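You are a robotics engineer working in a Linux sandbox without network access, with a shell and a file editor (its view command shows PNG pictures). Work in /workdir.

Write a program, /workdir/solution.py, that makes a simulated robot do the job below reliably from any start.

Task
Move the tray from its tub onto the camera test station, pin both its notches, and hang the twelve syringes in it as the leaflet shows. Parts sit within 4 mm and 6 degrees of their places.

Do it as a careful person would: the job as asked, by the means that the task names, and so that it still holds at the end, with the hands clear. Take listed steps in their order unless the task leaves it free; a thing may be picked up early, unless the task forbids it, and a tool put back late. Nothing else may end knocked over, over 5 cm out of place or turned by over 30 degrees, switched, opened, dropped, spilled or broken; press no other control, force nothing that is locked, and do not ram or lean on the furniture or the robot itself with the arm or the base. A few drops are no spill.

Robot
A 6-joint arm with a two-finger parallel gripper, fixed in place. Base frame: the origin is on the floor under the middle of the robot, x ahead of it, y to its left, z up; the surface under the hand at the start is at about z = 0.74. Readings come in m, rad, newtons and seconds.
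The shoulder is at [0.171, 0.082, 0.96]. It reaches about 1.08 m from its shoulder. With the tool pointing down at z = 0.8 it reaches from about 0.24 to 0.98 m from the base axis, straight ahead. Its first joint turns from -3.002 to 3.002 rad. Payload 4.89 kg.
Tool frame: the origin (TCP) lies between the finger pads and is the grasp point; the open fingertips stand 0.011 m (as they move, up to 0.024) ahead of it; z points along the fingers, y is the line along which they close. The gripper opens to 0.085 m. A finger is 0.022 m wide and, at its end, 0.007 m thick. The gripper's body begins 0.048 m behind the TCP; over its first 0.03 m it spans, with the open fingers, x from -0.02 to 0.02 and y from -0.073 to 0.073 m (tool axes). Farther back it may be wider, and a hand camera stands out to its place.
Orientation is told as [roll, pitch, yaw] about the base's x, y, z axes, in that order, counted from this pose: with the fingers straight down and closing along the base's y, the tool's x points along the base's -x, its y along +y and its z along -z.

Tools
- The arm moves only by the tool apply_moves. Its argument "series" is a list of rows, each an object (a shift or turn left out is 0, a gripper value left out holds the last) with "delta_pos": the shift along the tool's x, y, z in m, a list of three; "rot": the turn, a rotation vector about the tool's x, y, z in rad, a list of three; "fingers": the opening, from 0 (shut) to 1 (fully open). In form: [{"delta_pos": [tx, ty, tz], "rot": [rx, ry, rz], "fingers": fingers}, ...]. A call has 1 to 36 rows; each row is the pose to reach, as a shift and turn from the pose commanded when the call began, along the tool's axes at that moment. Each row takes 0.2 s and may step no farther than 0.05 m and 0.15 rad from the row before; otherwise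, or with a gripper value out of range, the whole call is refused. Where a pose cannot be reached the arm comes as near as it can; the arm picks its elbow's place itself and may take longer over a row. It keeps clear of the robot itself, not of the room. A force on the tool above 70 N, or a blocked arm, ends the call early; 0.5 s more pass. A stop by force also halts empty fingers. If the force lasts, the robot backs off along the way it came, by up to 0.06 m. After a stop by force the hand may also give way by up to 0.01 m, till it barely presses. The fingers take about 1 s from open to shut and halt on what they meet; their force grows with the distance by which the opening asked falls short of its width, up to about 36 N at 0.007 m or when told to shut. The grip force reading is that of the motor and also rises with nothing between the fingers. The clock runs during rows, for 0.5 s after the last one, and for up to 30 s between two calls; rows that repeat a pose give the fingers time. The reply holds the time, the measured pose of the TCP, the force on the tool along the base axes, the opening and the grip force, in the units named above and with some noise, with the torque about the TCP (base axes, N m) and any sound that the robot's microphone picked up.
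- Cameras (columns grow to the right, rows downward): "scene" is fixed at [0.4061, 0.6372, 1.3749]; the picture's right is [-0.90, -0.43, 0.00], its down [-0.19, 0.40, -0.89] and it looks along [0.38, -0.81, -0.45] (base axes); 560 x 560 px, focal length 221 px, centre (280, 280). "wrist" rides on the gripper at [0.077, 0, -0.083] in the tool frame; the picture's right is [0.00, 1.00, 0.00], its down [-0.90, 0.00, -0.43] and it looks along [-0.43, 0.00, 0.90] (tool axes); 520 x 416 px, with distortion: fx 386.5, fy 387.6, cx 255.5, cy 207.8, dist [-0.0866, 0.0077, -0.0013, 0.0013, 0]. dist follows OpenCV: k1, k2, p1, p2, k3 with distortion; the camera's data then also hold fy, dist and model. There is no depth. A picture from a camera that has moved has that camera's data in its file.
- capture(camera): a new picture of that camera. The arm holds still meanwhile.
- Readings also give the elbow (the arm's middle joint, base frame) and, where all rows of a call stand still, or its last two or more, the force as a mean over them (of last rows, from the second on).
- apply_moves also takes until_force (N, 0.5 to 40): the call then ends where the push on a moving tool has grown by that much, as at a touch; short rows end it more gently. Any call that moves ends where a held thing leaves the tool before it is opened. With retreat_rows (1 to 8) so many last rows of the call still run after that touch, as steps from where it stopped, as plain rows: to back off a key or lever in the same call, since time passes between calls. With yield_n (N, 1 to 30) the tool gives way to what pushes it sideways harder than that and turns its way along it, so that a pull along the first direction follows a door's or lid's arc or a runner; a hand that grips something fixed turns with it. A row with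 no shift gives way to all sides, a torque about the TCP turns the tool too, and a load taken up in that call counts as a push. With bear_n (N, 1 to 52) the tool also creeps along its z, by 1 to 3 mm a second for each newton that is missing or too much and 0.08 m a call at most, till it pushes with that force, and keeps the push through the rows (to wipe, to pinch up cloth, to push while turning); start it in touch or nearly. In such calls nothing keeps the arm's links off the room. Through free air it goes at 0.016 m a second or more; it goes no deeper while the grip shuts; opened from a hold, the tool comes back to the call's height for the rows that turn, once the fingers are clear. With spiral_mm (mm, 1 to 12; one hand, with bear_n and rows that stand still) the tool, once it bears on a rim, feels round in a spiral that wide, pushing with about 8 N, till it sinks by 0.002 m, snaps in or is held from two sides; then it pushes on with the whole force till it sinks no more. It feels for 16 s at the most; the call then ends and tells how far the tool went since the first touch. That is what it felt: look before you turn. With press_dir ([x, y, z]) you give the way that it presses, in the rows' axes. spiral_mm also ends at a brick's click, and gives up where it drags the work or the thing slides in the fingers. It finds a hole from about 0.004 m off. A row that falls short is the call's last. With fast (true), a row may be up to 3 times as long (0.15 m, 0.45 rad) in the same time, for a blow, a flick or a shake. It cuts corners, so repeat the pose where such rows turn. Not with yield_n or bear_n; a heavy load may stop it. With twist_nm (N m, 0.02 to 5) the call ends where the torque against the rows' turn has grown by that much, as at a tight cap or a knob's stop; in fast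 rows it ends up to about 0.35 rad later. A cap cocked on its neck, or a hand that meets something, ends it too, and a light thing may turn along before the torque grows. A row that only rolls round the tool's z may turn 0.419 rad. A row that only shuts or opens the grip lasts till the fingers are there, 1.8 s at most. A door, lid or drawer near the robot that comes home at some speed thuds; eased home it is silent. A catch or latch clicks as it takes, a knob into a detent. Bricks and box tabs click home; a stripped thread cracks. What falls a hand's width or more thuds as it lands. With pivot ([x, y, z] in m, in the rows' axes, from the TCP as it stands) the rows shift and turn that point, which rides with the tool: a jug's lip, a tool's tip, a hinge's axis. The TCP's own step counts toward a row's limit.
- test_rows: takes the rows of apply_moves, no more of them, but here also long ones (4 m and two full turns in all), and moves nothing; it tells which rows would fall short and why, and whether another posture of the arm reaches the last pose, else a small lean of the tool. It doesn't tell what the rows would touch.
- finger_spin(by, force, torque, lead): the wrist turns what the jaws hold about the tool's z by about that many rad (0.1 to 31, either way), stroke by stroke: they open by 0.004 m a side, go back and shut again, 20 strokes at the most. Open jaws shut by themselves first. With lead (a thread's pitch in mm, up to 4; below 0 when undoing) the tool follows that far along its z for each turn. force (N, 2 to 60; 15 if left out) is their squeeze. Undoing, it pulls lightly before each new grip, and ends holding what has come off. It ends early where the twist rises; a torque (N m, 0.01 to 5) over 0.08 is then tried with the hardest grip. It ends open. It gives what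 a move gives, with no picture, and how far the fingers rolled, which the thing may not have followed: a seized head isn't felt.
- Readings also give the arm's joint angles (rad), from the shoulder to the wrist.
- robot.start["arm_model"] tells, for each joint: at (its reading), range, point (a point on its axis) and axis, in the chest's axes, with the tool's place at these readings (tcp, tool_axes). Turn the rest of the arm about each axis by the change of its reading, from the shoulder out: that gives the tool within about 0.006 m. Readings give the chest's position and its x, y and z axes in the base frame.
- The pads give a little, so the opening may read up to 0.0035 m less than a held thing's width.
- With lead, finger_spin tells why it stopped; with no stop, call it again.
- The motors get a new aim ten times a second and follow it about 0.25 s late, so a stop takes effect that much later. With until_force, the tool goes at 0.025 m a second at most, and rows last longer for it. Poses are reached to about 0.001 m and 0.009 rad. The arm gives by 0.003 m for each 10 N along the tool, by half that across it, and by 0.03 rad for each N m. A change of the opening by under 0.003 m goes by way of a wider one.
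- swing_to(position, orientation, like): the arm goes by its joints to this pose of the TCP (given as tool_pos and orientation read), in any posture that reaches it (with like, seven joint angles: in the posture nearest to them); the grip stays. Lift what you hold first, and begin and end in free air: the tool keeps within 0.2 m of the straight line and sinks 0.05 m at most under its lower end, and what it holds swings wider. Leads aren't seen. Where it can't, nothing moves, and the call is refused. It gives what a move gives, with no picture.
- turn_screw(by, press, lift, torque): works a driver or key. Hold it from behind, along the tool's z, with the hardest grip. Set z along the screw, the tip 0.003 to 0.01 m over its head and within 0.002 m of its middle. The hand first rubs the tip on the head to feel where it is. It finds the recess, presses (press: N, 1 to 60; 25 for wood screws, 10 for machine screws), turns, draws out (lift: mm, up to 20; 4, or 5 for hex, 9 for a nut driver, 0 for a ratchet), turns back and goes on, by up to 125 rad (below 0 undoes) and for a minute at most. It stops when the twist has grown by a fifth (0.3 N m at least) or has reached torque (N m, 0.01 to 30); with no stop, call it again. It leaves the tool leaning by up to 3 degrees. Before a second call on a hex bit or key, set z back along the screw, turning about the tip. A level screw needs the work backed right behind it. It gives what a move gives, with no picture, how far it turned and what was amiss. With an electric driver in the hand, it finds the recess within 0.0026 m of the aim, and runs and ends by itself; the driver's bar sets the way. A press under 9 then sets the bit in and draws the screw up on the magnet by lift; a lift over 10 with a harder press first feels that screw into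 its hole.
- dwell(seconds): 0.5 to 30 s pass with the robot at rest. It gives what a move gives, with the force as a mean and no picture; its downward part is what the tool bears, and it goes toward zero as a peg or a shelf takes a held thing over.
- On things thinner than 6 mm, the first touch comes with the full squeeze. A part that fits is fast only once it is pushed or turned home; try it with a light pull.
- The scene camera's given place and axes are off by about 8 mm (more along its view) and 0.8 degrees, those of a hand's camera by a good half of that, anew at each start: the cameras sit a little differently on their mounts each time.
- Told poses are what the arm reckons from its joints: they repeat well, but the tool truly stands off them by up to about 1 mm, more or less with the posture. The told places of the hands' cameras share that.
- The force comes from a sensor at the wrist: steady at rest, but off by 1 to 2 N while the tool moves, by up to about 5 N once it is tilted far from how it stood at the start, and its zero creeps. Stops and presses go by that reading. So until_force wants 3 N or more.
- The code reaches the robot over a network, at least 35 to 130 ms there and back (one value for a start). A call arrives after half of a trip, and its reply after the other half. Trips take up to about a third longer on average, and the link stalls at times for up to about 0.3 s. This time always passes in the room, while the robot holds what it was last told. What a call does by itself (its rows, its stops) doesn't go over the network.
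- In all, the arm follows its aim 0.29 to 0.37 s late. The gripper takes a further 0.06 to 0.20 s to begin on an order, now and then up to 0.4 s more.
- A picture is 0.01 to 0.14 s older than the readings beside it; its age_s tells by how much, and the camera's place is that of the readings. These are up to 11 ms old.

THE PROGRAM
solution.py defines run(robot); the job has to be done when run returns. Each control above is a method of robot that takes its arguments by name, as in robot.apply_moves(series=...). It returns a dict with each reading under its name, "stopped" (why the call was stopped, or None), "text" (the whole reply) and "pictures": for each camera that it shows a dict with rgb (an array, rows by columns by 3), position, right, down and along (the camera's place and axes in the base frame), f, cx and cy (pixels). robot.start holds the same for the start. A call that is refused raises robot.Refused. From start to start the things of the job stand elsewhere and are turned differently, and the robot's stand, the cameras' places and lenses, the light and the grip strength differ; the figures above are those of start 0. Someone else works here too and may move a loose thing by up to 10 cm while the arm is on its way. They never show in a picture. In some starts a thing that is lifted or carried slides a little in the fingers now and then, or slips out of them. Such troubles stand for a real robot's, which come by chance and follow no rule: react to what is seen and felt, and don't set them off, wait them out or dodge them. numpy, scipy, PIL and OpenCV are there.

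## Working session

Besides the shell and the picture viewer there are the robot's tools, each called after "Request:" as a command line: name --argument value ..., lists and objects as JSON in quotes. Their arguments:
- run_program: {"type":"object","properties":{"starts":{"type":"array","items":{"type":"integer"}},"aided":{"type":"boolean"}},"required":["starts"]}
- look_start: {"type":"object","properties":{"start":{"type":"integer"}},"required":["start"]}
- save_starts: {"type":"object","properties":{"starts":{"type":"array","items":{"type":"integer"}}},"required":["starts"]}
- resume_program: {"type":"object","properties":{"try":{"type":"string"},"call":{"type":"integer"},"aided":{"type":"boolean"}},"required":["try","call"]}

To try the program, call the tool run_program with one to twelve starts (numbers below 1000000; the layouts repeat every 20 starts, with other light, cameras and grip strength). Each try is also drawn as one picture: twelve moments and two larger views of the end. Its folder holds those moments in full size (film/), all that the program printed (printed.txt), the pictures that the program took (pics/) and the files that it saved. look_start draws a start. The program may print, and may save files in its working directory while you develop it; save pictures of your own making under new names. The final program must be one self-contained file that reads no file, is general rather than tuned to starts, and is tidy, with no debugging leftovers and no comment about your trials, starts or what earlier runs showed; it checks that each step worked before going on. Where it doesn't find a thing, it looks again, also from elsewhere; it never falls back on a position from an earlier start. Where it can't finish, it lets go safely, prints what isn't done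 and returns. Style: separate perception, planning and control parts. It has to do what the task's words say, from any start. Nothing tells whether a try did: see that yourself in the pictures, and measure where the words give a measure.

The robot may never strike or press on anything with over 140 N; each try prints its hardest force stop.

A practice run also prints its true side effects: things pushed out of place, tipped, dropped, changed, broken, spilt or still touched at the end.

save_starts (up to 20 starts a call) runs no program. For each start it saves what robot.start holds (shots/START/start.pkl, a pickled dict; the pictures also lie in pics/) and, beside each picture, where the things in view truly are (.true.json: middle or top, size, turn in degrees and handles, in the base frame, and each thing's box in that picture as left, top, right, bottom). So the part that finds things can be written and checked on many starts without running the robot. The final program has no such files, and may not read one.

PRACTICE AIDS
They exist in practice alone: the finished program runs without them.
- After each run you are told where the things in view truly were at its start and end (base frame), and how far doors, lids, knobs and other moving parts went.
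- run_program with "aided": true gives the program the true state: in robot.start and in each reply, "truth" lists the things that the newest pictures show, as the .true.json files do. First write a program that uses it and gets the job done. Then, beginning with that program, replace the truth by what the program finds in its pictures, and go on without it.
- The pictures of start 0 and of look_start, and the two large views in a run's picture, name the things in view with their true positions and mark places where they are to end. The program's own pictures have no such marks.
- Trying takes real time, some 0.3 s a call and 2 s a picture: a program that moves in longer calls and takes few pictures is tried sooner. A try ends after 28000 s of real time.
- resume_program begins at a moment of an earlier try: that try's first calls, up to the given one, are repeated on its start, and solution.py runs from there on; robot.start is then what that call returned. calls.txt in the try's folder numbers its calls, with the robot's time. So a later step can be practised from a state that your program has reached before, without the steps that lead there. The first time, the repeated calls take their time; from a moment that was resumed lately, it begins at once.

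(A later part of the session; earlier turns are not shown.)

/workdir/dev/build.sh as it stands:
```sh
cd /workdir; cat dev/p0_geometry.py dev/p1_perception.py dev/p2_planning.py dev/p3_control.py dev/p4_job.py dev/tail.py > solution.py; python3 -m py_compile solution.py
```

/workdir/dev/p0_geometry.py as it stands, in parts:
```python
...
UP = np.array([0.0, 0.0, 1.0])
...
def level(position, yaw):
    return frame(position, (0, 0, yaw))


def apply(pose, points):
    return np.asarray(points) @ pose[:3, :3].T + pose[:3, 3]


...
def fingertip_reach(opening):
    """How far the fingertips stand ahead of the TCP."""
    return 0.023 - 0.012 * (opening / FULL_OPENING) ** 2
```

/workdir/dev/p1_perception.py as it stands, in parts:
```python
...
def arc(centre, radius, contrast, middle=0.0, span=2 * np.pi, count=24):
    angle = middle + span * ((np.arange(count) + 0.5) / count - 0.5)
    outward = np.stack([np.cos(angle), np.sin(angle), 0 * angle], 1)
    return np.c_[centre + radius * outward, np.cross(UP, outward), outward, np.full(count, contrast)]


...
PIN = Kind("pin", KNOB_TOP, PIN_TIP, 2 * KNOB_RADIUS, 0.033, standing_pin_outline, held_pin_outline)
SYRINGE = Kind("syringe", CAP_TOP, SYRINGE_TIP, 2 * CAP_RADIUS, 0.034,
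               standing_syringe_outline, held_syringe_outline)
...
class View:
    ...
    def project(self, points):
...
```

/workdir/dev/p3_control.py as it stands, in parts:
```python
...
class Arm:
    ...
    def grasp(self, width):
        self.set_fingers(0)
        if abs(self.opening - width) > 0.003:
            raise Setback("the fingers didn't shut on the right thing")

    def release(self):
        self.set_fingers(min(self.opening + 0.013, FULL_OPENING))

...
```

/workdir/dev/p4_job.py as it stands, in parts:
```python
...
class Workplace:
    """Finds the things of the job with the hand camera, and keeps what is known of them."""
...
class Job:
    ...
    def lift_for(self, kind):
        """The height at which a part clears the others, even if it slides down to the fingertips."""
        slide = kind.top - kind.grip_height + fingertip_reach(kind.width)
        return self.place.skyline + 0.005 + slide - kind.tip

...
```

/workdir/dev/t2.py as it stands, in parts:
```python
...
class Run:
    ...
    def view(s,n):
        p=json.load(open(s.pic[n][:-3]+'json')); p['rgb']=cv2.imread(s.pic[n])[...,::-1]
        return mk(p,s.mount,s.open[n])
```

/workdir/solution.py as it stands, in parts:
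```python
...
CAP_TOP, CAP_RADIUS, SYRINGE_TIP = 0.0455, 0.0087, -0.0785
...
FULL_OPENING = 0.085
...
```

Request:
run_program --starts '[34,40,47,36]'

```text
start 34: the program ran to its end; ended at 534 s after 287 calls; force stops 0; side effects: none; picture: runs/011_start34/film.png
truly, at the start (base frame, m): wide-bore test tray middle [1.057, 0.082, 0.826], turned -132.0 degrees; locating pin middle [0.548, -0.216, 0.841], turned 45.0 degrees; locating pin middle [0.506, -0.258, 0.841], turned 45.0 degrees; red test syringe middle [0.718, -0.357, 0.815], turned 45.0 degrees; red test syringe middle [0.679, -0.318, 0.815], turned 45.0 degrees; red test syringe middle [0.64, -0.279, 0.815], turned 45.0 degrees; red test syringe middle [0.601, -0.241, 0.815], turned 45.0 degrees; blue test syringe middle [0.682, -0.393, 0.815], turned 45.0 degrees; blue test syringe middle [0.643, -0.354, 0.815], turned 45.0 degrees; blue test syringe middle [0.605, -0.315, 0.815], turned 45.0 degrees; blue test syringe middle [0.566, -0.276, 0.815], turned 45.0 degrees; green test syringe middle [0.647, -0.428, 0.815], turned 45.0 degrees; green test syringe middle [0.608, -0.389, 0.815], turned 45.0 degrees; green test syringe middle [0.569, -0.35, 0.815], turned 45.0 degrees; green test syringe middle [0.53, -0.311, 0.815], turned 45.0 degrees
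truly, at the end (base frame, m): wide-bore test tray middle [0.795, -0.123, 0.845], turned -135.0 degrees; locating pin middle [0.881, -0.038, 0.834], turned 45.0 degrees; locating pin middle [0.71, -0.209, 0.834], turned 45.0 degrees; red test syringe middle [0.784, -0.039, 0.827], turned 45.0 degrees; red test syringe middle [0.741, -0.141, 0.827], turned 45.0 degrees; red test syringe middle [0.802, -0.154, 0.827], turned 44.0 degrees; red test syringe middle [0.904, -0.111, 0.827], turned 45.0 degrees; blue test syringe middle [0.687, -0.136, 0.827], turned 45.0 degrees; blue test syringe middle [0.837, -0.044, 0.827], turned 45.0 degrees; blue test syringe middle [0.754, -0.201, 0.827], turned 45.0 degrees; blue test syringe middle [0.856, -0.159, 0.827], turned 45.0 degrees; green test syringe middle [0.735, -0.088, 0.827], turned 45.0 degrees; green test syringe middle [0.789, -0.092, 0.827], turned 48.0 degrees; green test syringe middle [0.85, -0.105, 0.827], turned 45.0 degrees; green test syringe middle [0.808, -0.207, 0.827], turned 43.0 degrees; leaflet middle [1.087, -0.271, 0.873], turned -139.0 degrees
Done: the tray is pinned on the station and holds the syringes as the leaflet shows.

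start 40: the program ran to its end; ended at 595 s after 324 calls; force stops 0; side effects: none; picture: runs/011_start40/film.png
truly, at the start (base frame, m): wide-bore test tray middle [1.042, 0.114, 0.826], turned -151.0 degrees; locating pin middle [0.548, -0.216, 0.841], turned 45.0 degrees; locating pin middle [0.506, -0.258, 0.841], turned 45.0 degrees; red test syringe middle [0.718, -0.357, 0.815], turned 45.0 degrees; red test syringe middle [0.679, -0.318, 0.815], turned 45.0 degrees; red test syringe middle [0.64, -0.279, 0.815], turned 45.0 degrees; red test syringe middle [0.601, -0.24, 0.815], turned 45.0 degrees; blue test syringe middle [0.682, -0.392, 0.815], turned 45.0 degrees; blue test syringe middle [0.643, -0.354, 0.815], turned 45.0 degrees; blue test syringe middle [0.605, -0.315, 0.815], turned 45.0 degrees; blue test syringe middle [0.566, -0.276, 0.815], turned 45.0 degrees; green test syringe middle [0.647, -0.428, 0.815], turned 45.0 degrees; green test syringe middle [0.608, -0.389, 0.815], turned 45.0 degrees; green test syringe middle [0.569, -0.35, 0.815], turned 45.0 degrees; green test syringe middle [0.53, -0.311, 0.815], turned 45.0 degrees
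truly, at the end (base frame, m): wide-bore test tray middle [0.795, -0.124, 0.845], turned -135.0 degrees; locating pin middle [0.88, -0.038, 0.834], turned 45.0 degrees; locating pin middle [0.71, -0.209, 0.834], turned 45.0 degrees; red test syringe middle [0.716, -0.304, 0.79], turned 67.0 degrees; red test syringe middle [0.741, -0.142, 0.827], turned 45.0 degrees; red test syringe middle [0.802, -0.155, 0.827], turned 45.0 degrees; red test syringe middle [0.903, -0.113, 0.827], turned 45.0 degrees; blue test syringe middle [0.682, -0.392, 0.815], turned 45.0 degrees; blue test syringe middle [0.838, -0.046, 0.827], turned 45.0 degrees; blue test syringe middle [0.754, -0.202, 0.827], turned 45.0 degrees; blue test syringe middle [0.855, -0.16, 0.827], turned 45.0 degrees; green test syringe middle [0.647, -0.428, 0.815], turned 45.0 degrees; green test syringe middle [0.789, -0.094, 0.827], turned 43.0 degrees; green test syringe middle [0.85, -0.107, 0.827], turned 45.0 degrees; green test syringe middle [0.807, -0.209, 0.827], turned 45.0 degrees
Trying again: stopped in row 10: the held thing left the tool; the commanded pose is now the measured one
Trying again: no red syringe stands ready
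Trying again: no red syringe stands ready
Trying again: no red syringe stands ready
Trying again: no red syringe stands ready
Gave up: no red syringe stands ready
Not done: the red syringe in row 4, nest 2; the green syringe in row 4, nest 4; the blue syringe in row 4, nest 6

start 47: the program ran to its end; ended at 526 s after 285 calls; force stops 0; side effects: none; picture: runs/011_start47/film.png
truly, at the start (base frame, m): wide-bore test tray middle [1.053, 0.12, 0.826], turned -145.0 degrees; locating pin middle [0.548, -0.216, 0.841], turned 45.0 degrees; locating pin middle [0.506, -0.258, 0.841], turned 45.0 degrees; red test syringe middle [0.718, -0.357, 0.815], turned 45.0 degrees; red test syringe middle [0.679, -0.318, 0.815], turned 45.0 degrees; red test syringe middle [0.64, -0.279, 0.815], turned 45.0 degrees; red test syringe middle [0.601, -0.24, 0.815], turned 45.0 degrees; blue test syringe middle [0.682, -0.392, 0.815], turned 45.0 degrees; blue test syringe middle [0.643, -0.354, 0.815], turned 45.0 degrees; blue test syringe middle [0.605, -0.315, 0.815], turned 45.0 degrees; blue test syringe middle [0.566, -0.276, 0.815], turned 45.0 degrees; green test syringe middle [0.647, -0.428, 0.815], turned 45.0 degrees; green test syringe middle [0.608, -0.389, 0.815], turned 45.0 degrees; green test syringe middle [0.569, -0.35, 0.815], turned 45.0 degrees; green test syringe middle [0.53, -0.311, 0.815], turned 45.0 degrees
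truly, at the end (base frame, m): wide-bore test tray middle [0.795, -0.124, 0.845], turned -135.0 degrees; locating pin middle [0.881, -0.038, 0.834], turned 45.0 degrees; locating pin middle [0.71, -0.209, 0.834], turned 45.0 degrees; red test syringe middle [0.783, -0.039, 0.827], turned 45.0 degrees; red test syringe middle [0.741, -0.141, 0.827], turned 45.0 degrees; red test syringe middle [0.802, -0.153, 0.827], turned 45.0 degrees; red test syringe middle [0.903, -0.111, 0.827], turned 45.0 degrees; blue test syringe middle [0.687, -0.136, 0.827], turned 45.0 degrees; blue test syringe middle [0.836, -0.045, 0.827], turned 45.0 degrees; blue test syringe middle [0.754, -0.202, 0.827], turned 42.0 degrees; blue test syringe middle [0.855, -0.159, 0.827], turned 45.0 degrees; green test syringe middle [0.735, -0.088, 0.827], turned 45.0 degrees; green test syringe middle [0.788, -0.093, 0.827], turned 48.0 degrees; green test syringe middle [0.85, -0.106, 0.827], turned 45.0 degrees; green test syringe middle [0.808, -0.207, 0.827], turned 45.0 degrees; leaflet middle [1.098, -0.31, 0.873], turned -127.0 degrees
Done: the tray is pinned on the station and holds the syringes as the leaflet shows.

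start 36: the program ran to its end; ended at 531 s after 285 calls; force stops 0; side effects: none; picture: runs/011_start36/film.png
truly, at the start (base frame, m): wide-bore test tray middle [0.652, 0.209, 0.826], turned -101.0 degrees; locating pin middle [0.49, -0.365, 0.841], turned 90.0 degrees; locating pin middle [0.49, -0.425, 0.841], turned 90.0 degrees; red test syringe middle [0.71, -0.345, 0.815], turned 90.0 degrees; red test syringe middle [0.655, -0.345, 0.815], turned 90.0 degrees; red test syringe middle [0.6, -0.345, 0.815], turned 90.0 degrees; red test syringe middle [0.545, -0.345, 0.815], turned 90.0 degrees; blue test syringe middle [0.71, -0.395, 0.815], turned 90.0 degrees; blue test syringe middle [0.655, -0.395, 0.815], turned 90.0 degrees; blue test syringe middle [0.6, -0.395, 0.815], turned 90.0 degrees; blue test syringe middle [0.545, -0.395, 0.815], turned 90.0 degrees; green test syringe middle [0.71, -0.445, 0.815], turned 90.0 degrees; green test syringe middle [0.655, -0.445, 0.815], turned 90.0 degrees; green test syringe middle [0.6, -0.445, 0.815], turned 90.0 degrees; green test syringe middle [0.545, -0.445, 0.815], turned 90.0 degrees
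truly, at the end (base frame, m): wide-bore test tray middle [0.599, -0.125, 0.845], turned -90.0 degrees; locating pin middle [0.6, -0.004, 0.834], turned 90.0 degrees; locating pin middle [0.6, -0.246, 0.834], turned 90.0 degrees; red test syringe middle [0.532, -0.074, 0.827], turned 90.0 degrees; red test syringe middle [0.573, -0.176, 0.827], turned 90.0 degrees; red test syringe middle [0.625, -0.142, 0.827], turned 90.0 degrees; red test syringe middle [0.667, -0.04, 0.827], turned 90.0 degrees; blue test syringe middle [0.531, -0.21, 0.827], turned 90.0 degrees; blue test syringe middle [0.574, -0.041, 0.827], turned 90.0 degrees; blue test syringe middle [0.625, -0.21, 0.827], turned 90.0 degrees; blue test syringe middle [0.667, -0.108, 0.827], turned 90.0 degrees; green test syringe middle [0.532, -0.142, 0.827], turned 90.0 degrees; green test syringe middle [0.573, -0.107, 0.827], turned 90.0 degrees; green test syringe middle [0.625, -0.074, 0.827], turned 90.0 degrees; green test syringe middle [0.667, -0.176, 0.827], turned 90.0 degrees; leaflet middle [0.933, -0.046, 0.873], turned -87.0 degrees
Done: the tray is pinned on the station and holds the syringes as the leaflet shows.
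```

```bash
cd /workdir && python3 dev/summ.py runs/011_start* | cut -c1-260; grep -n "left the tool" -B25 -A22 runs/011_start40/log.txt | cut -c1-230; ls runs/011_start40/pics | tail -60 | tr '\n' ' '
```

```text
===== runs/011_start34
  PIN the right no #74 local [-0.0439  1.0194  0.3263] 0.476
  SYRINGE row 4, n #287 local [-0.3394 -1.5291 -0.3069] 0.648
   last #287 Done: the tray is pinned on the station and holds the syringes as the leaflet shows.

===== runs/011_start36
                   #41 local [-0.4003  1.6343  0.1111] 0.945
                   #43 local [ 1.0408 -1.7775  0.1105] 0.944
  SYRINGE row 4, n #285 local [ 0.4222 -1.8727  0.2504] 0.632
   last #285 Done: the tray is pinned on the station and holds the syringes as the leaflet shows.

===== runs/011_start40
  SYRINGE row 1, n #84 held [ 0.1439  0.3343 -7.6831] [ 0.3149  0.1737 -0.005 ] 0.944 [ 0.6006 -0.2394  0.9997]
  SYRINGE row 3, n #203 held [ 0.3269  0.4164 -8.0977] [-0.6353  0.1412  0.0325] 0.955 [ 0.6088 -0.3886  0.998 ]
  SYRINGE row 4, n #238 #238 apply_moves t 431.2 [ 0.7603 -0.1501  1.0419] [-0.005 -0.007 -0.784] F [1.2, 2.5, -0.2] w 0.0 28.5 stopped in row 10: the held thing left the tool; the commanded pose is now the measured one heard: thud
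  SYRINGE row 4, n #238 SETBACK in delivery stopped in row 10: the held thing left the tool; the commanded pose is now the measured one
  SYRINGE row 4, n #238 SETBACK stopped in row 10: the held thing left the tool; the commanded pose is now the measured one
  SYRINGE row 4, n #255 SETBACK no red syringe stands ready
  SYRINGE row 4, n #272 SETBACK no red syringe stands ready
  SYRINGE row 4, n #289 SETBACK no red syringe stands ready
  SYRINGE row 4, n #306 SETBACK no red syringe stands ready
   last #324 d syringe stands ready
Trying again: no red syringe stands ready
Trying again: no red syringe stands ready
Trying again: no red syringe stands ready
Gave up: no red syringe stands ready
Not done: the red syringe in row 4, nest 2; the green syringe in row 4, nest 4; the blue syringe in row 4, nest 6

===== runs/011_start47
  PIN the left not #55 local [ 0.2066  1.0595 -0.1325] 0.484
  SYRINGE row 1, n #120 held [0.183  0.0622 3.25  ] [ 0.1424  0.0041 -0.0031] 0.84 [ 0.8089 -0.2073  1.009 ]
   last #285 Done: the tray is pinned on the station and holds the syringes as the leaflet shows.

320-   #221 apply_moves t 402.8 [ 0.7417 -0.1413  1.041 ] [ 0.005 -0.002 -0.786] F [0.6, -0.2, -0.3] w 0.018 32.3 
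321-   #222 capture
322-held [ 0.0099 -0.0643  0.0692] [-0.061  -0.1012 -0.0013] 0.8 [ 0.7423 -0.1417  1.0063]
323-   #223 apply_moves t 404.0 [ 0.7417 -0.1413  1.041 ] [ 0.003 -0.002 -0.786] F [0.8, 0.2, -0.6] w 0.018 32.6 
324-   #224 apply_moves t 408.6 [ 0.7402 -0.1414  0.9649] [ 0.003 -0.002 -0.786] F [0.9, -0.8, 0.1] w 0.018 32.9 
325-   #225 capture
326-held [-0.5152  0.1908  0.2851] [ 0.0139  0.0847 -0.0009] 0.844 [ 0.7405 -0.1414  0.9305]
327-local [ 0.2839 -0.3501 -0.1712] 0.785
328-   #226 apply_moves t 409.8 [ 0.7413 -0.141   0.9607] [ 0.003 -0.002 -0.786] F [0.2, 0.1, 0.0] w 0.018 32.3 
329-   #227 apply_moves t 414.8 [ 0.7409 -0.1417  0.8778] [ 0.007  0.007 -0.785] F [0.4, -0.3, 0.5] w 0.018 32.8 stopped in row 20: the force on the tool changed by as much as was asked; the commanded pose now lies on the row's li
330-inserted True [-0.3341  0.1117 -0.0492]
331-   #228 apply_moves t 416.0 [ 0.7409 -0.1417  0.8778] [ 0.007  0.007 -0.785] F [0.9, -0.1, -0.2] w 0.032 0.0 
332-   #229 apply_moves t 417.4 [ 0.7411 -0.1415  0.9377] [ 0.005 -0.003 -0.785] F [0.2, -0.1, -0.5] w 0.032 0.1 
333-   #230 capture
334-standing [-0.1658  0.1586 -0.0112] [-0.2464 -1.1618  0.0002] 1.0 red
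335-SYRINGE row 4, nest 2 red
336-   #231 apply_moves t 420.4 [ 0.7176 -0.3567  0.9259] [ 0.     0.002 -0.785] F [1.1, -0.4, -0.5] w 0.032 0.1 
337-   #232 capture
338-standing [-0.0295 -0.2681 -0.0116] [-0.4073 -7.5571  0.001 ] 1.0 red
339-   #233 apply_moves t 421.6 [ 0.7184 -0.3564  0.9076] [ 0.     0.002 -0.785] F [0.6, -0.4, -0.2] w 0.032 0.1 
340-   #234 apply_moves t 424.5 [ 0.718  -0.357   0.8656] [-0.004 -0.005 -0.786] F [0.6, 0.1, -0.2] w 0.032 0.1 
341-   #235 apply_moves t 425.9 [ 0.7179 -0.357   0.8655] [-0.004 -0.005 -0.786] F [0.6, 0.1, 0.0] w 0.018 33.0 
342-   #236 apply_moves t 428.6 [ 0.7176 -0.3572  1.0407] [-0.004 -0.005 -0.786] F [0.8, 0.2, -0.7] w 0.018 32.6 
343-   #237 capture
344-held [-0.1007 -0.2371 -0.1209] [-0.0774 -0.1328 -0.0003] 0.843 [ 0.7173 -0.3568  1.0068]
345:   #238 apply_moves t 431.2 [ 0.7603 -0.1501  1.0419] [-0.005 -0.007 -0.784] F [1.2, 2.5, -0.2] w 0.0 28.5 stopped in row 10: the held thing left the tool; the commanded pose is now the measured one heard: thud
346:SETBACK in delivery stopped in row 10: the held thing left the tool; the commanded pose is now the measured one
347:SETBACK stopped in row 10: the held thing left the tool; the commanded pose is now the measured one
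348-   #239 apply_moves t 432.3 [ 0.7596 -0.154   1.0424] [-0.007 -0.007 -0.786] F [0.6, 0.1, -0.3] w 0.0 27.8 
349-   #240 apply_moves t 434.7 [ 0.6205 -0.33    1.0849] [ 0.     0.382 -0.787] F [-0.6, -0.8, -1.2] w 0.085 0.0 
350-   #241 capture
351-local [0.052  0.0318 0.1821] 0.744
352-   #242 apply_moves t 438.0 [ 0.7832 -0.1115  1.0792] [ 0.002  0.222 -0.784] F [-0.3, -0.4, -0.8] w 0.085 0.1 
353-   #243 capture
354-local [ 0.0309  0.217  -0.1001] 0.692
355-stock .........b...gyyr.b.g..g.r.bb.g.r.......
356-   #244 apply_moves t 442.3 [ 0.5618 -0.319   1.0818] [0.    0.096 0.087] F [0.1, -0.3, -0.7] w 0.085 0.0 
357-   #245 capture
358-local [-0.5846 -0.3459  0.3189] 0.636
359-   #246 apply_moves t 445.6 [ 0.7515 -0.1265  1.0757] [0.    0.091 0.096] F [0.2, -0.4, -0.5] w 0.085 0.0 
360-   #247 capture
361-local [ 0.5733  0.6173 -0.3581] 0.685
362-stock .........b...gyyr.b.g..g.r.bb.g.r.......
363-   #248 apply_moves t 452.8 [ 0.6085 -0.2705  1.0819] [ 0.002  0.091 -1.661] F [0.6, 0.0, -0.3] w 0.085 0.1 
364-   #249 capture
365-local [-0.0761 -0.3997 -0.0142] 0.7
366-   #250 apply_moves t 455.8 [ 0.7988 -0.0794  1.0738] [ 0.002  0.089 -1.66 ] F [0.9, 0.0, -0.6] w 0.085 0.0 
367-   #251 capture
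368-local [-0.0404  0.0793  0.2318] 0.67
369-stock .........b...gyyr.b.g..g.r.bb.g.r.......
302_wrist.json 302_wrist.png 304_wrist.json 304_wrist.png 306_wrist.json 306_wrist.png 309_wrist.json 309_wrist.png 311_wrist.json 311_wrist.png 313_wrist.json 313_wrist.png 316_wrist.json 316_wrist.png 318_wrist.json 318_wrist.png 320_wrist.json 320_wrist.png 322_wrist.json 322_wrist.png 325_wrist.json 325_wrist.png 327_wrist.json 327_wrist.png 329_wrist.json 329_wrist.png 331_wrist.json 331_wrist.png 334_wrist.json 334_wrist.png 336_wrist.json 336_wrist.png 338_wrist.json 338_wrist.png 340_wrist.json 340_wrist.png 343_wrist.json 343_wrist.png 345_wrist.json 345_wrist.png 347_wrist.json 347_wrist.png 349_wrist.json 349_wrist.png 352_wrist.json 352_wrist.png 354_wrist.json 354_wrist.png 356_wrist.json 356_wrist.png 358_wrist.json 358_wrist.png 361_wrist.json 361_wrist.png 363_wrist.json 363_wrist.png 365_wrist.json 365_wrist.png 367_wrist.json 367_wrist.png 
```

View /workdir/runs/011_start40/film.png

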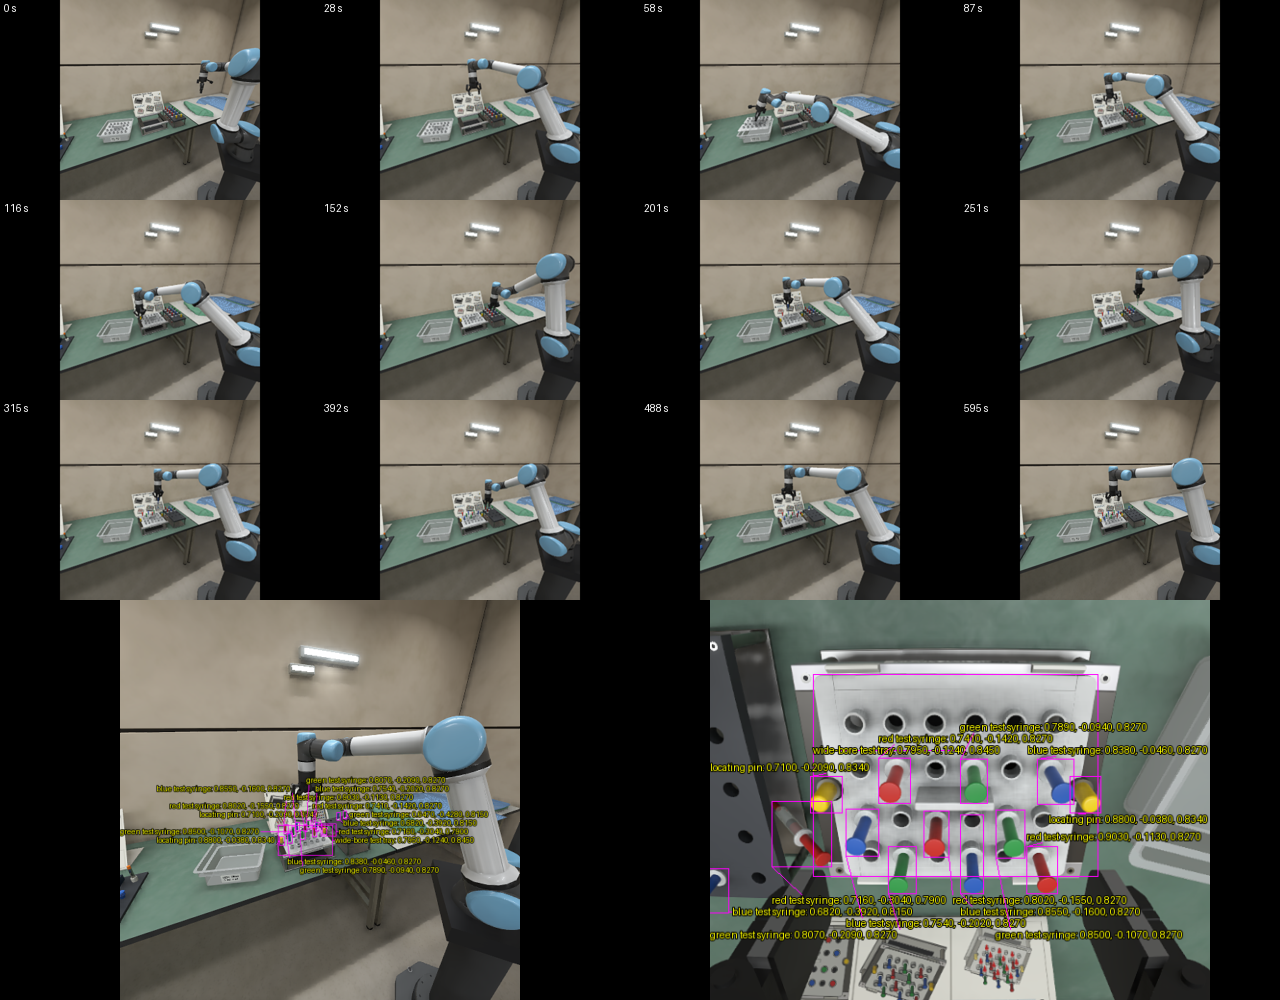

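```bash
cd /workdir && ls runs/011_start40/pics | grep png | tr '\n' ' '; cat dev/t2.py; cat dev/mont.py; cat dev/t1.py; sed -n 236,242p runs/011_start40/calls.txt | cut -c1-400
```

```text
000_scene.png 000_wrist.png 001_wrist.png 003_wrist.png 006_wrist.png 009_wrist.png 012_wrist.png 015_wrist.png 017_wrist.png 020_wrist.png 022_wrist.png 026_wrist.png 030_wrist.png 034_wrist.png 037_wrist.png 040_wrist.png 048_wrist.png 051_wrist.png 053_wrist.png 056_wrist.png 058_wrist.png 064_wrist.png 067_wrist.png 071_wrist.png 076_wrist.png 079_wrist.png 085_wrist.png 087_wrist.png 091_wrist.png 096_wrist.png 099_wrist.png 105_wrist.png 107_wrist.png 111_wrist.png 117_wrist.png 119_wrist.png 125_wrist.png 127_wrist.png 131_wrist.png 136_wrist.png 139_wrist.png 144_wrist.png 147_wrist.png 150_wrist.png 156_wrist.png 158_wrist.png 164_wrist.png 166_wrist.png 169_wrist.png 175_wrist.png 177_wrist.png 183_wrist.png 185_wrist.png 188_wrist.png 194_wrist.png 196_wrist.png 201_wrist.png 203_wrist.png 207_wrist.png 212_wrist.png 214_wrist.png 220_wrist.png 222_wrist.png 225_wrist.png 231_wrist.png 233_wrist.png 239_wrist.png 241_wrist.png 244_wrist.png 249_wrist.png 252_wrist.png 257_wrist.png 259_wrist.png 262_wrist.png 268_wrist.png 270_wrist.png 275_wrist.png 279_wrist.png 282_wrist.png 284_wrist.png 286_wrist.png 288_wrist.png 290_wrist.png 292_wrist.png 295_wrist.png 298_wrist.png 300_wrist.png 302_wrist.png 304_wrist.png 306_wrist.png 309_wrist.png 311_wrist.png 313_wrist.png 316_wrist.png 318_wrist.png 320_wrist.png 322_wrist.png 325_wrist.png 327_wrist.png 329_wrist.png 331_wrist.png 334_wrist.png 336_wrist.png 338_wrist.png 340_wrist.png 343_wrist.png 345_wrist.png 347_wrist.png 349_wrist.png 352_wrist.png 354_wrist.png 356_wrist.png 358_wrist.png 361_wrist.png 363_wrist.png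 365_wrist.png 367_wrist.png import sys,time,pickle,glob,json,re,os
_n=__name__; __name__='x'
exec(open('/workdir/dev/t1.py').read())
__name__=_n
exec(open('/workdir/dev/p2_planning.py').read())
def nums(s): return [float(x) for x in re.findall(r'-?\d+\.?\d*(?:e-?\d+)?',s)]
class Run:
    def __init__(s,d):
        s.d=d; s.L=open(d+'/log.txt').read().split('\n')
        pics=sorted(glob.glob(d+'/pics/*_wrist.png'),key=lambda f:int(os.path.basename(f).split('_')[0]))[1:]
        s.pic={}; s.open={}; s.after={}; w=0.085; k=0; s.mount=newmount(); cur=None
        for l in s.L:
            t=l.strip()
            if t.startswith('#'):
                n=int(t.split()[0][1:]); cur=None
                if 'capture' in t:
                    if k<len(pics): s.pic[n]=pics[k]
                    s.open[n]=w; k+=1; cur=n; s.after[n]=[]
                elif ' w ' in t: w=float(t.split(' w ')[1].split()[0])
            elif cur: s.after[cur].append(t)
            if t.startswith('seated'): m=nums(t)[-6:]; s.mount.pose=frame(m[:3],m[3:])
            if t.startswith('calibrated'): m=nums(t)[:6]; s.mount.pose=frame(m[:3],m[3:])
    def view(s,n):
        p=json.load(open(s.pic[n][:-3]+'json')); p['rgb']=cv2.imread(s.pic[n])[...,::-1]
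        return mk(p,s.mount,s.open[n])
import sys,pickle,cv2,numpy as np,glob
def load(f):
    if f.endswith('.pkl'):
        o=pickle.load(open(f,'rb')); return list(o['pictures'].values())[-1]['rgb'][...,::-1].copy()
    return cv2.imread(f)
def mont(fs,cols=3,scale=1.0,out='/workdir/tmp/m.png'):
    L=[]
    for f in fs:
        im=load(f) if isinstance(f,str) else f
        if scale!=1: im=cv2.resize(im,None,fx=scale,fy=scale,interpolation=cv2.INTER_CUBIC if scale>1 else cv2.INTER_AREA)
        if isinstance(f,str): cv2.putText(im,f.split('/')[-1],(3,14),0,0.5,(0,255,255),1)
        L.append(im)
    h=max(x.shape[0] for x in L); w=max(x.shape[1] for x in L)
    L=[np.pad(x,((0,h-x.shape[0]),(0,w-x.shape[1]),(0,0))) for x in L]
    while len(L)%cols: L.append(L[0]*0)
    cv2.imwrite(out,np.vstack([np.hstack(L[i:i+cols]) for i in range(0,len(L),cols)]))
if __name__=='__main__':
    mont(sys.argv[3:],int(sys.argv[1]),float(sys.argv[2]))
import sys,time,pickle,glob,json
exec(open('/workdir/dev/p0_geometry.py').read()+open('/workdir/dev/p1_perception.py').read())
sys.path.insert(0,'/workdir/dev'); from mont import mont
np.set_printoptions(precision=4,suppress=True,linewidth=150)
MT=np.eye(4); MT[:3,:3]=np.array([[0,1,0],[-0.9043,0,-0.4269],[-0.4269,0,0.9043]]).T; MT[:3,3]=CAMERA_PLACE
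def newmount(): return Body(np.eye(4),None,(0.006,0.006,0.015,0.01,0.01,0.01))
def mk(pic,mount,opening=0.085):
    axes=np.transpose([pic["right"],pic["down"],pic["along"]]); told=frame(pic["position"],Rotation.from_matrix(axes).as_rotvec())
    return View(pic,mount,told@inv(MT),opening)
def lv(f,mount,opening=0.085):
    o=pickle.load(open(f,'rb')); return mk(o['pictures']['wrist'],mount,opening)
def draw(v,bodies,k=1,crop=None):
    im=v.rgb[...,::-1].astype(np.uint8).copy(); im[v.clear==0]=im[v.clear==0]//2+np.array([60,0,60],np.uint8)
    im=cv2.resize(im,None,fx=k,fy=k,interpolation=cv2.INTER_CUBIC)
    for b in bodies:
        o=b.outline(apply(inv(b.pose),v.pose[:3,3]))
        for u in v.project(apply(b.pose,o[:,:3])): cv2.circle(im,tuple(np.round((u+.5)*k-.5).astype(int)),0 if k<2 else 1,(255,255,0),-1)
    if crop: im=im[crop[1]*k:crop[3]*k,crop[0]*k:crop[2]*k]
    return im
if __name__=='__main__':
    for i in range(20):
        v=lv(f'/workdir/shots/{i}/start.pkl',newmount()); t=time.time(); r=find_rack(v,0.74)
        print(i,None if r is None else (r[0][:3,3],round(yaw_of(r[0])/DEG,1),len(r[1])),read_leaflet(v,np.array([-.7,-.7,0])),round(time.time()-t,2))
    d='/workdir/runs/004_start16/'; m=newmount()
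    V=[lv(d+f'rack{k}.pkl',m) for k in (13,14,15,16)]
    F=[find_rack(v,0.74) for v in V]; print([f and len(f[1]) for f in F])
    rack=Body(F[0][0],rack_outline,(0.03,0.03,0.01,0,0,0.1))
    adjust([cap_matches(v,rack,*f[1:]) for v,f in zip(V,F) if f],[rack,m]); print(m.moved,rack.pose[:3,3],yaw_of(rack.pose)/DEG)
    fit([(v,rack) for v in V],calibrate=True); print(m.moved,rack.pose[:3,3],yaw_of(rack.pose)/DEG,[support(v,rack) for v in V])
    L=[draw(V[1],[rack])]
    for f in sorted(glob.glob(d+'tray*.pkl'))+sorted(glob.glob(d+'st*.pkl'))[:4]:
        v=lv(f,m)
        for o,z in ((tray_outline,0.806),(station_outline,0.825)):
            t=time.time(); p,s=search_level(v,o(),z); b=Body(p,o,(0.01,0.01,0.002,0,0,0.1)); fit([(v,b)]); print(f[-10:],o.__name__,round(s,2),b.pose[:3,3],round(yaw_of(b.pose)/DEG,2),round(support(v,b),2),round(time.time()-t,1))
    for f in ['lf1','lf2','lf3','st1']: print(read_leaflet(lv(f'/workdir/runs/003_start0/{f}.pkl',m),np.array([-.7,-.7,0])))
    d='/workdir/runs/005_start16/'
    for f,o,g in (('d0_lift',held_syringe_outline,0.0401),('d0_over',held_syringe_outline,0.0401),('d1_lift',held_syringe_outline,0.0535),('d1_over',held_syringe_outline,0.0535),('c_lift',held_pin_outline,0.0365),('c_over',held_pin_outline,0.0365)):
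        v=lv(d+f+'.pkl',m,0.017); grip=tool_pose((0,0,g),np.pi/2); b=Body(v.tool@inv(grip),o,(0.0005,0.003,0.003,0.05,0.02,0)); fit([(v,b)],(5,3,2)); print(f,b.moved*1000,support(v,b))
        L.append(draw(v,[b],3,(170,150,343,416)))
    v=lv(d+'a_lift.pkl',m,0.008); grip=tool_pose((0,0,0.039),np.pi,20*DEG); b=Body(v.tool@inv(grip),tray_outline,(0.003,0.003,0.003,0.05,0.05,0.02));fit([(v,b)],(5,3,2)); print(b.moved*1000,support(v,b)); L.append(draw(v,[b]))
    mont(L,4)
236 428.6 s apply_moves
237 428.6 s capture
238 431.2 s apply_moves
239 432.3 s apply_moves
240 434.7 s apply_moves
241 434.8 s capture
242 438.0 s apply_moves
```

```bash
cd /workdir && P=runs/011_start40/pics; python3 dev/mont.py 3 1 $P/279_wrist.png $P/282_wrist.png $P/284_wrist.png $P/286_wrist.png $P/288_wrist.png $P/290_wrist.png $P/292_wrist.png $P/295_wrist.png $P/298_wrist.png
```

```text
(no output)
```

View /workdir/tmp/m.png

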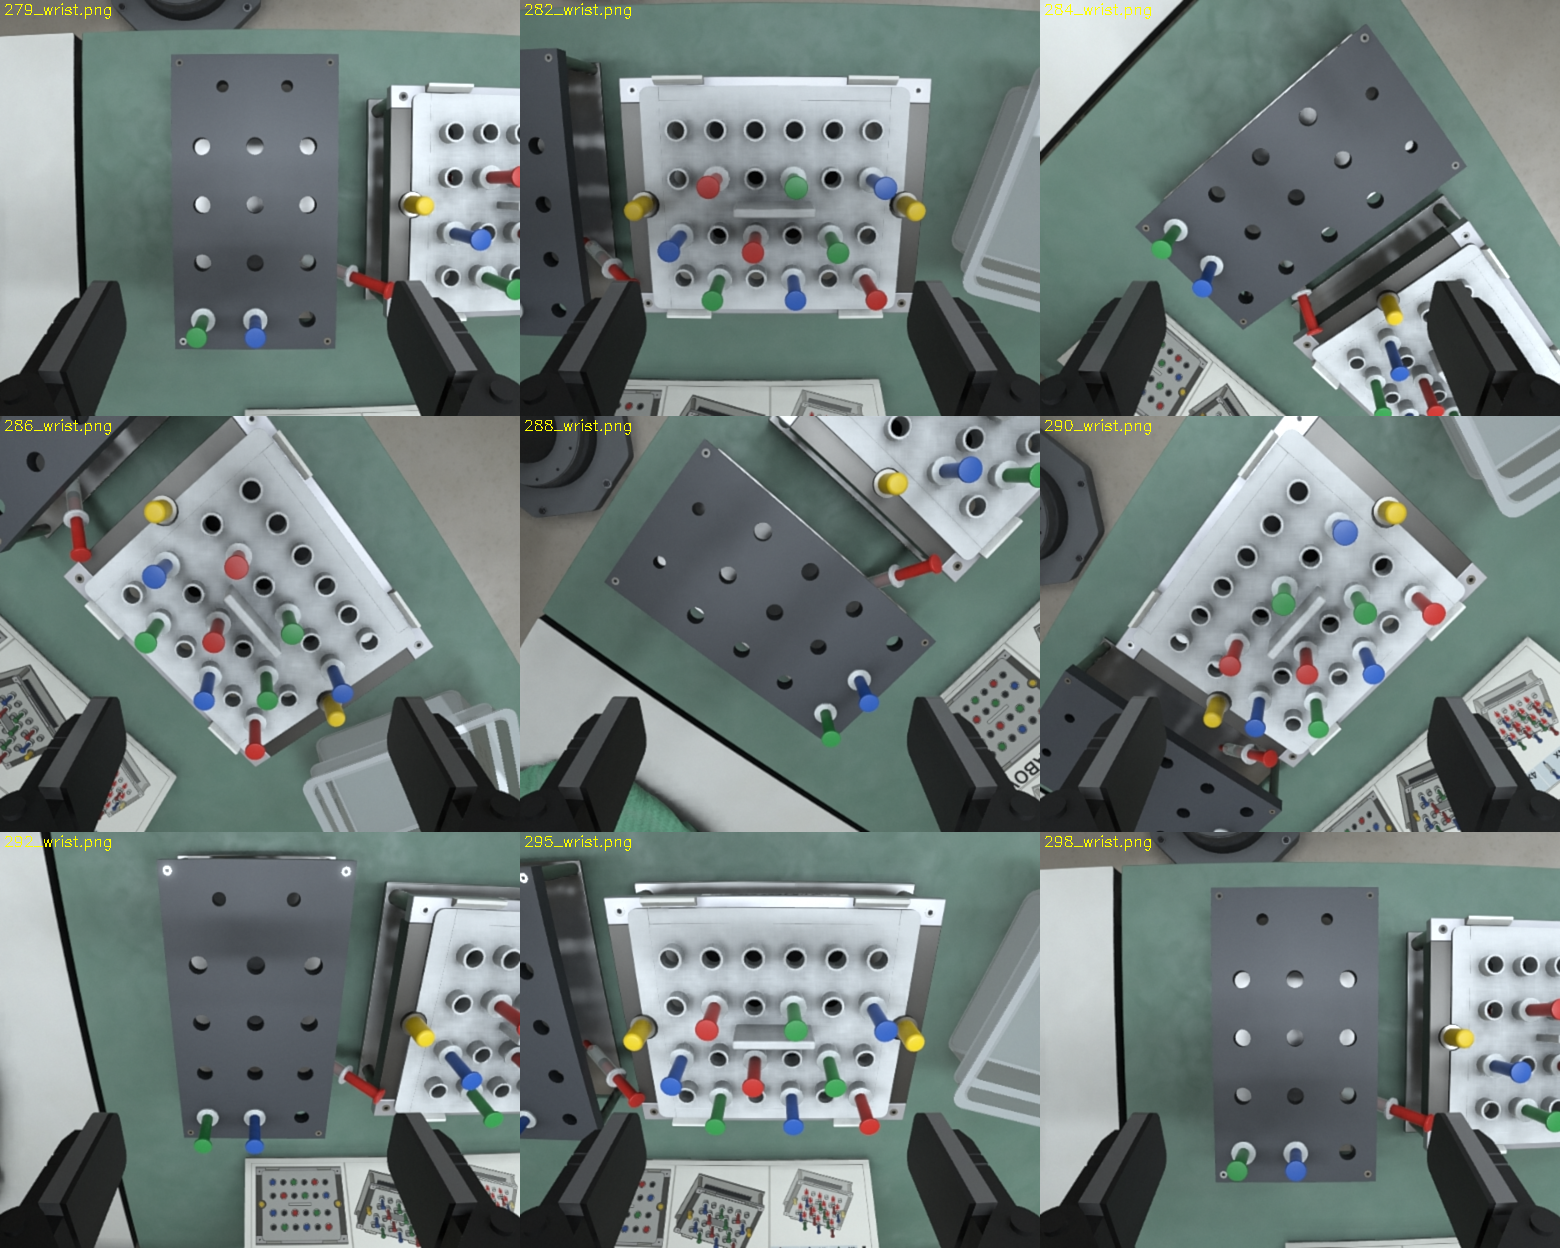

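```bash
cd /workdir && P=runs/011_start40/pics; python3 - <<'E'
import cv2,numpy as np
P='/workdir/runs/011_start40/pics/'
L=[]
for n in (270,275,268,96,99):
    im=cv2.imread(P+'%03d_wrist.png'%n)
    im=im[150:416,150:370]
    im=(255*(im/255.)**0.6).astype(np.uint8)
    L.append(cv2.resize(im,None,fx=2.2,fy=2.2,interpolation=cv2.INTER_CUBIC))
cv2.imwrite('/workdir/tmp/m.png',np.hstack(L[:4]))
E
grep -h "^held" runs/0{08,09,10,11}*/log.txt | python3 -c "
import sys,re
for l in sys.stdin:
    n=[float(x) for x in re.findall(r'-?\d+\.?\d*(?:e-?\d+)?',l)]
    if abs(n[2])>3 or abs(n[0])>3 or abs(n[1])>3: print([round(x,1) for x in n[:6]], n[6:])
"
```

```text
[0.4, 0.4, -5.8, -0.1, -0.4, -0.0] [0.987, 0.6901, -0.0879, 0.8658]
[0.5, -0.4, -21.1, -0.5, -0.5, 0.0] [0.889, 0.6172, -0.2785, 0.9694]
[4.2, 0.6, -21.0, 0.6, -0.2, -0.0] [0.933, 0.6906, -0.1383, 0.97]
[-0.0, -0.4, -6.0, 0.2, -0.2, -0.1] [0.989, 0.7258, -0.1231, 0.8662]
[0.3, -0.4, -6.2, -0.0, -0.3, -0.0] [0.998, 0.6892, -0.1596, 0.8637]
[-0.7, 0.4, -19.2, 0.3, -0.6, 0.0] [0.844, 0.6249, -0.0733, 0.9117]
[3.9, 1.0, -21.2, 0.8, -0.2, 0.1] [0.944, 0.749, -0.2125, 0.9688]
[2.4, 0.0, -30.9, 0.2, 0.1, -0.0] [0.978, 0.4998, -0.4214, 0.9712]
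[-0.4, 0.4, -28.4, 0.0, -0.5, 0.0] [0.956, 0.8567, -0.1595, 0.9748]
[0.8, 0.8, -13.8, 0.0, 0.2, 0.0] [0.955, 0.6064, -0.3142, 0.9884]
[0.1, 0.3, -7.7, 0.3, 0.2, -0.0] [0.944, 0.6006, -0.2394, 0.9997]
[0.3, 0.4, -8.1, -0.6, 0.1, 0.0] [0.955, 0.6088, -0.3886, 0.998]
[0.2, 0.1, 3.2, 0.1, 0.0, -0.0] [0.84, 0.8089, -0.2073, 1.009]
```

View /workdir/tmp/m.png

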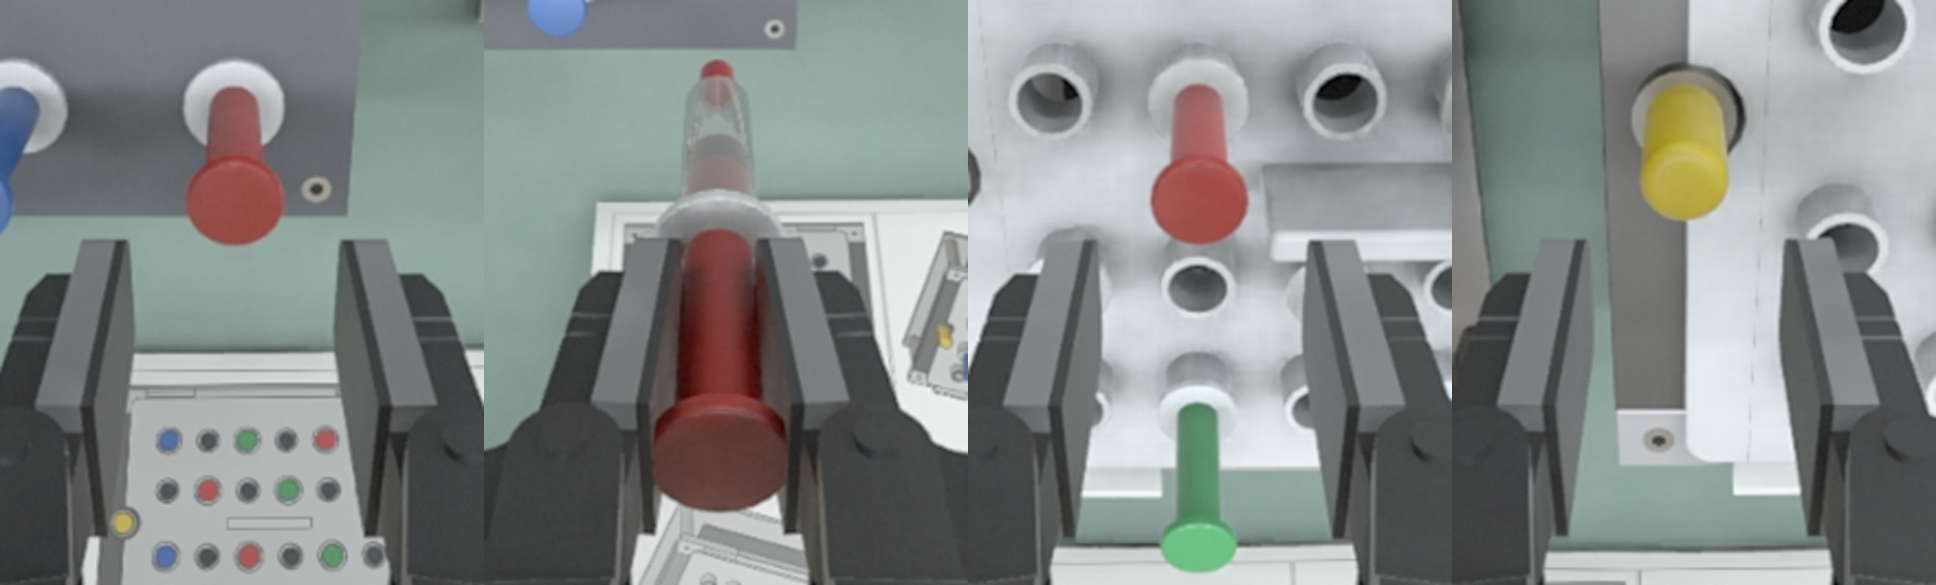

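```bash
cd /workdir && grep -h " w 0.01[678]" runs/011*/log.txt | python3 -c "
import sys,re,collections
c=collections.Counter()
for l in sys.stdin:
    m=re.findall(r'\[([^\]]*)\]',l); o=[float(x) for x in m[1].split()]; c[round(o[1]*57.3/5)*5]+=1
print(c)"
cat > tmp/a.py <<'E'
__name__='x'; exec(open('/workdir/dev/t2.py').read())
def trace(*a): pass
R=Run('/workdir/runs/011_start40')
L=[]
for n in (232,237):
    v=R.view(n); k=5
    im=(255*(cv2.imread(R.pic[n])/255.)**0.6).astype(np.uint8)
    im=cv2.resize(im,None,fx=k,fy=k,interpolation=cv2.INTER_CUBIC)
    w=R.open[n]; tip=fingertip_reach(w)
    for s in (1,-1):
        for x in (0.011,-0.011):
            for z in (tip,tip-0.0375):
                u=v.project(apply(v.tool,(x,s*w/2,z))); cv2.circle(im,tuple(np.round((u+.5)*k-.5).astype(int)),3,(0,255,255),-1)
    if n==237:
        p=level((0.7173,-0.3568,1.0068),-np.pi/4)
        for z,r in ((0.0455,0.0087),(0.0425,0.0087),(0.0022,0.0115)):
            for u in v.project(apply(p,arc(z*UP,r,0,count=40)[:,:3])): cv2.circle(im,tuple(np.round((u+.5)*k-.5).astype(int)),1,(255,255,0),-1)
    L.append(im[220*k:416*k,170*k:345*k])
cv2.imwrite('/workdir/tmp/m.png',np.hstack(L))
E
python3 tmp/a.py
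```

```text
Counter({0: 352, -10: 21})
```

View /workdir/tmp/m.png

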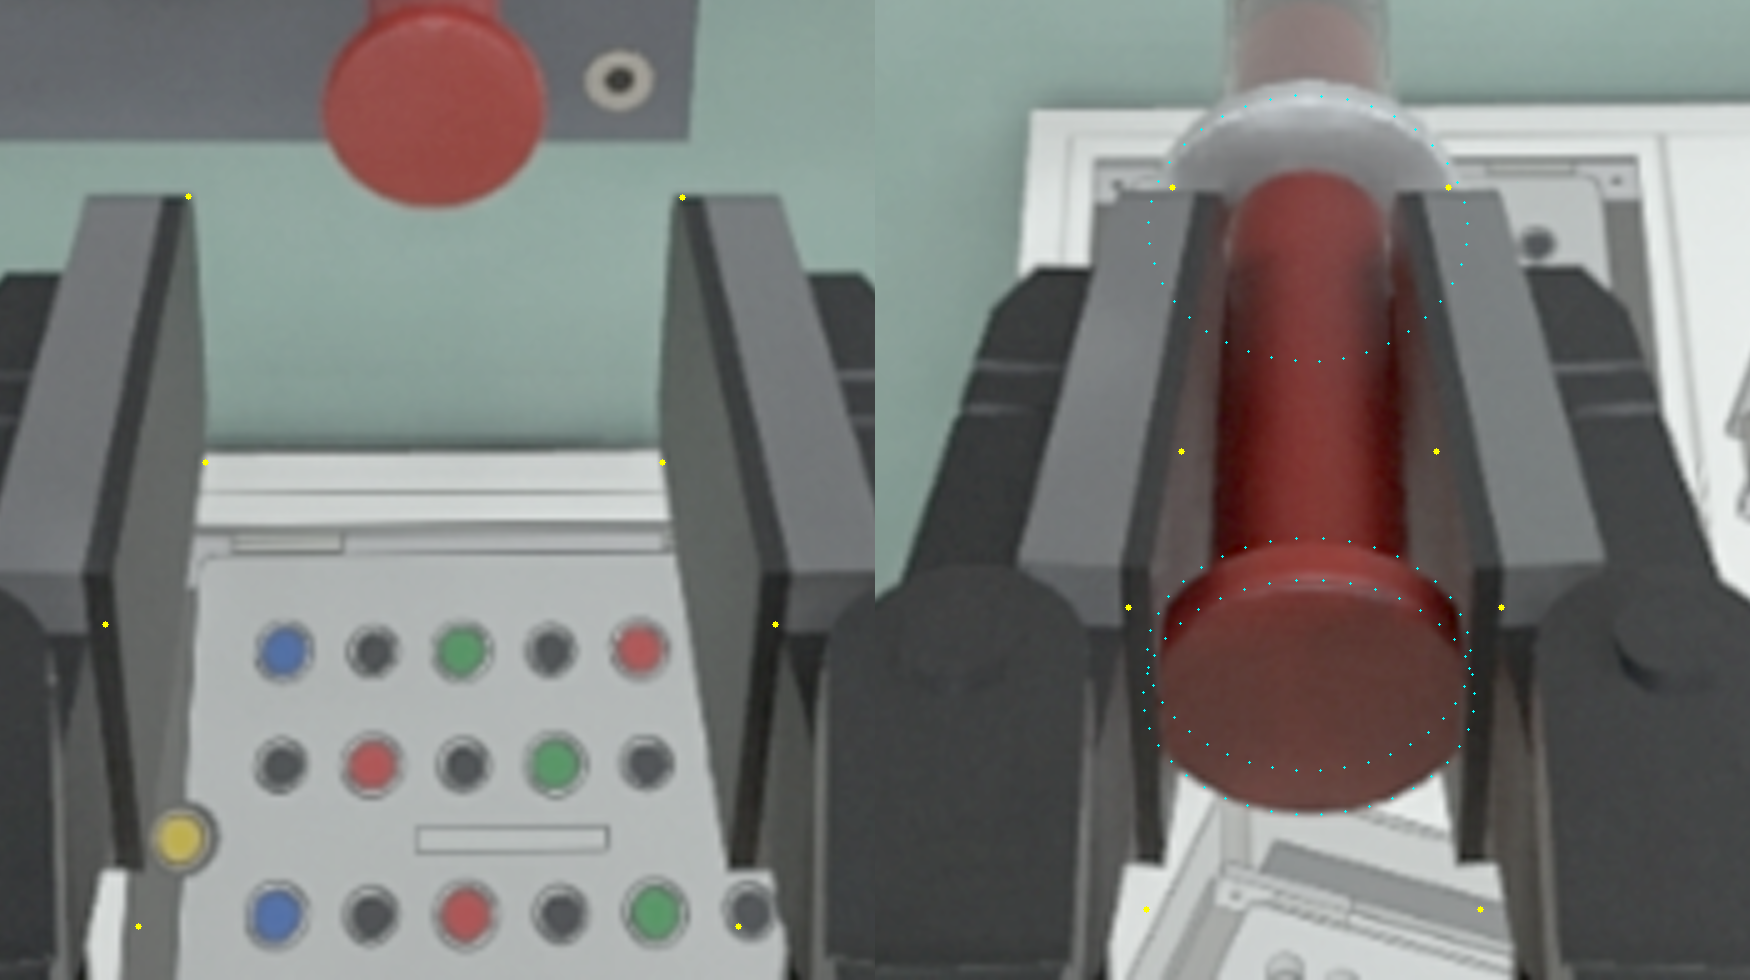

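```bash
cd /workdir && mkdir -p dev/v2 && cp dev/p*.py dev/tail.py dev/v2/ && cp solution.py dev/v2_solution.py && python3 - <<'E'
import re
def sub(f,a,b):
    s=open(f).read(); assert a in s,(f,a); open(f,'w').write(s.replace(a,b))
sub('dev/p1_perception.py','2 * CAP_RADIUS, 0.034,','0.011, 0.0268,')
sub('dev/p3_control.py','if abs(self.opening - width) > 0.003:','if not width - 0.003 < self.opening < width + 0.009:')
sub('dev/p3_control.py','min(self.opening + 0.013, FULL_OPENING)','min(self.opening + (0.013 if self.opening > 0.015 or self.opening < 0.0093 else 0.02), FULL_OPENING)')
sub('dev/p4_job.py','slide = kind.top - kind.grip_height + fingertip_reach(kind.width)','slide = 0.028 if kind is PIN else 0.012')
E
cat >> dev/tail.py <<'E'
import pickle
_list_seats = Workplace.list_seats
def _dump(self):
    _list_seats(self)
    pickle.dump(dict(bench=self.bench, rack=self.rack.pose, station=self.station.pose, tray=self.tray.pose, mount=self.arm.mount.pose, pattern=self.pattern, tub=getattr(self, 'tub', None)), open('state.pkl', 'wb'))
Workplace.list_seats = _dump
E
sh dev/build.sh
```

```text
(no output)
```

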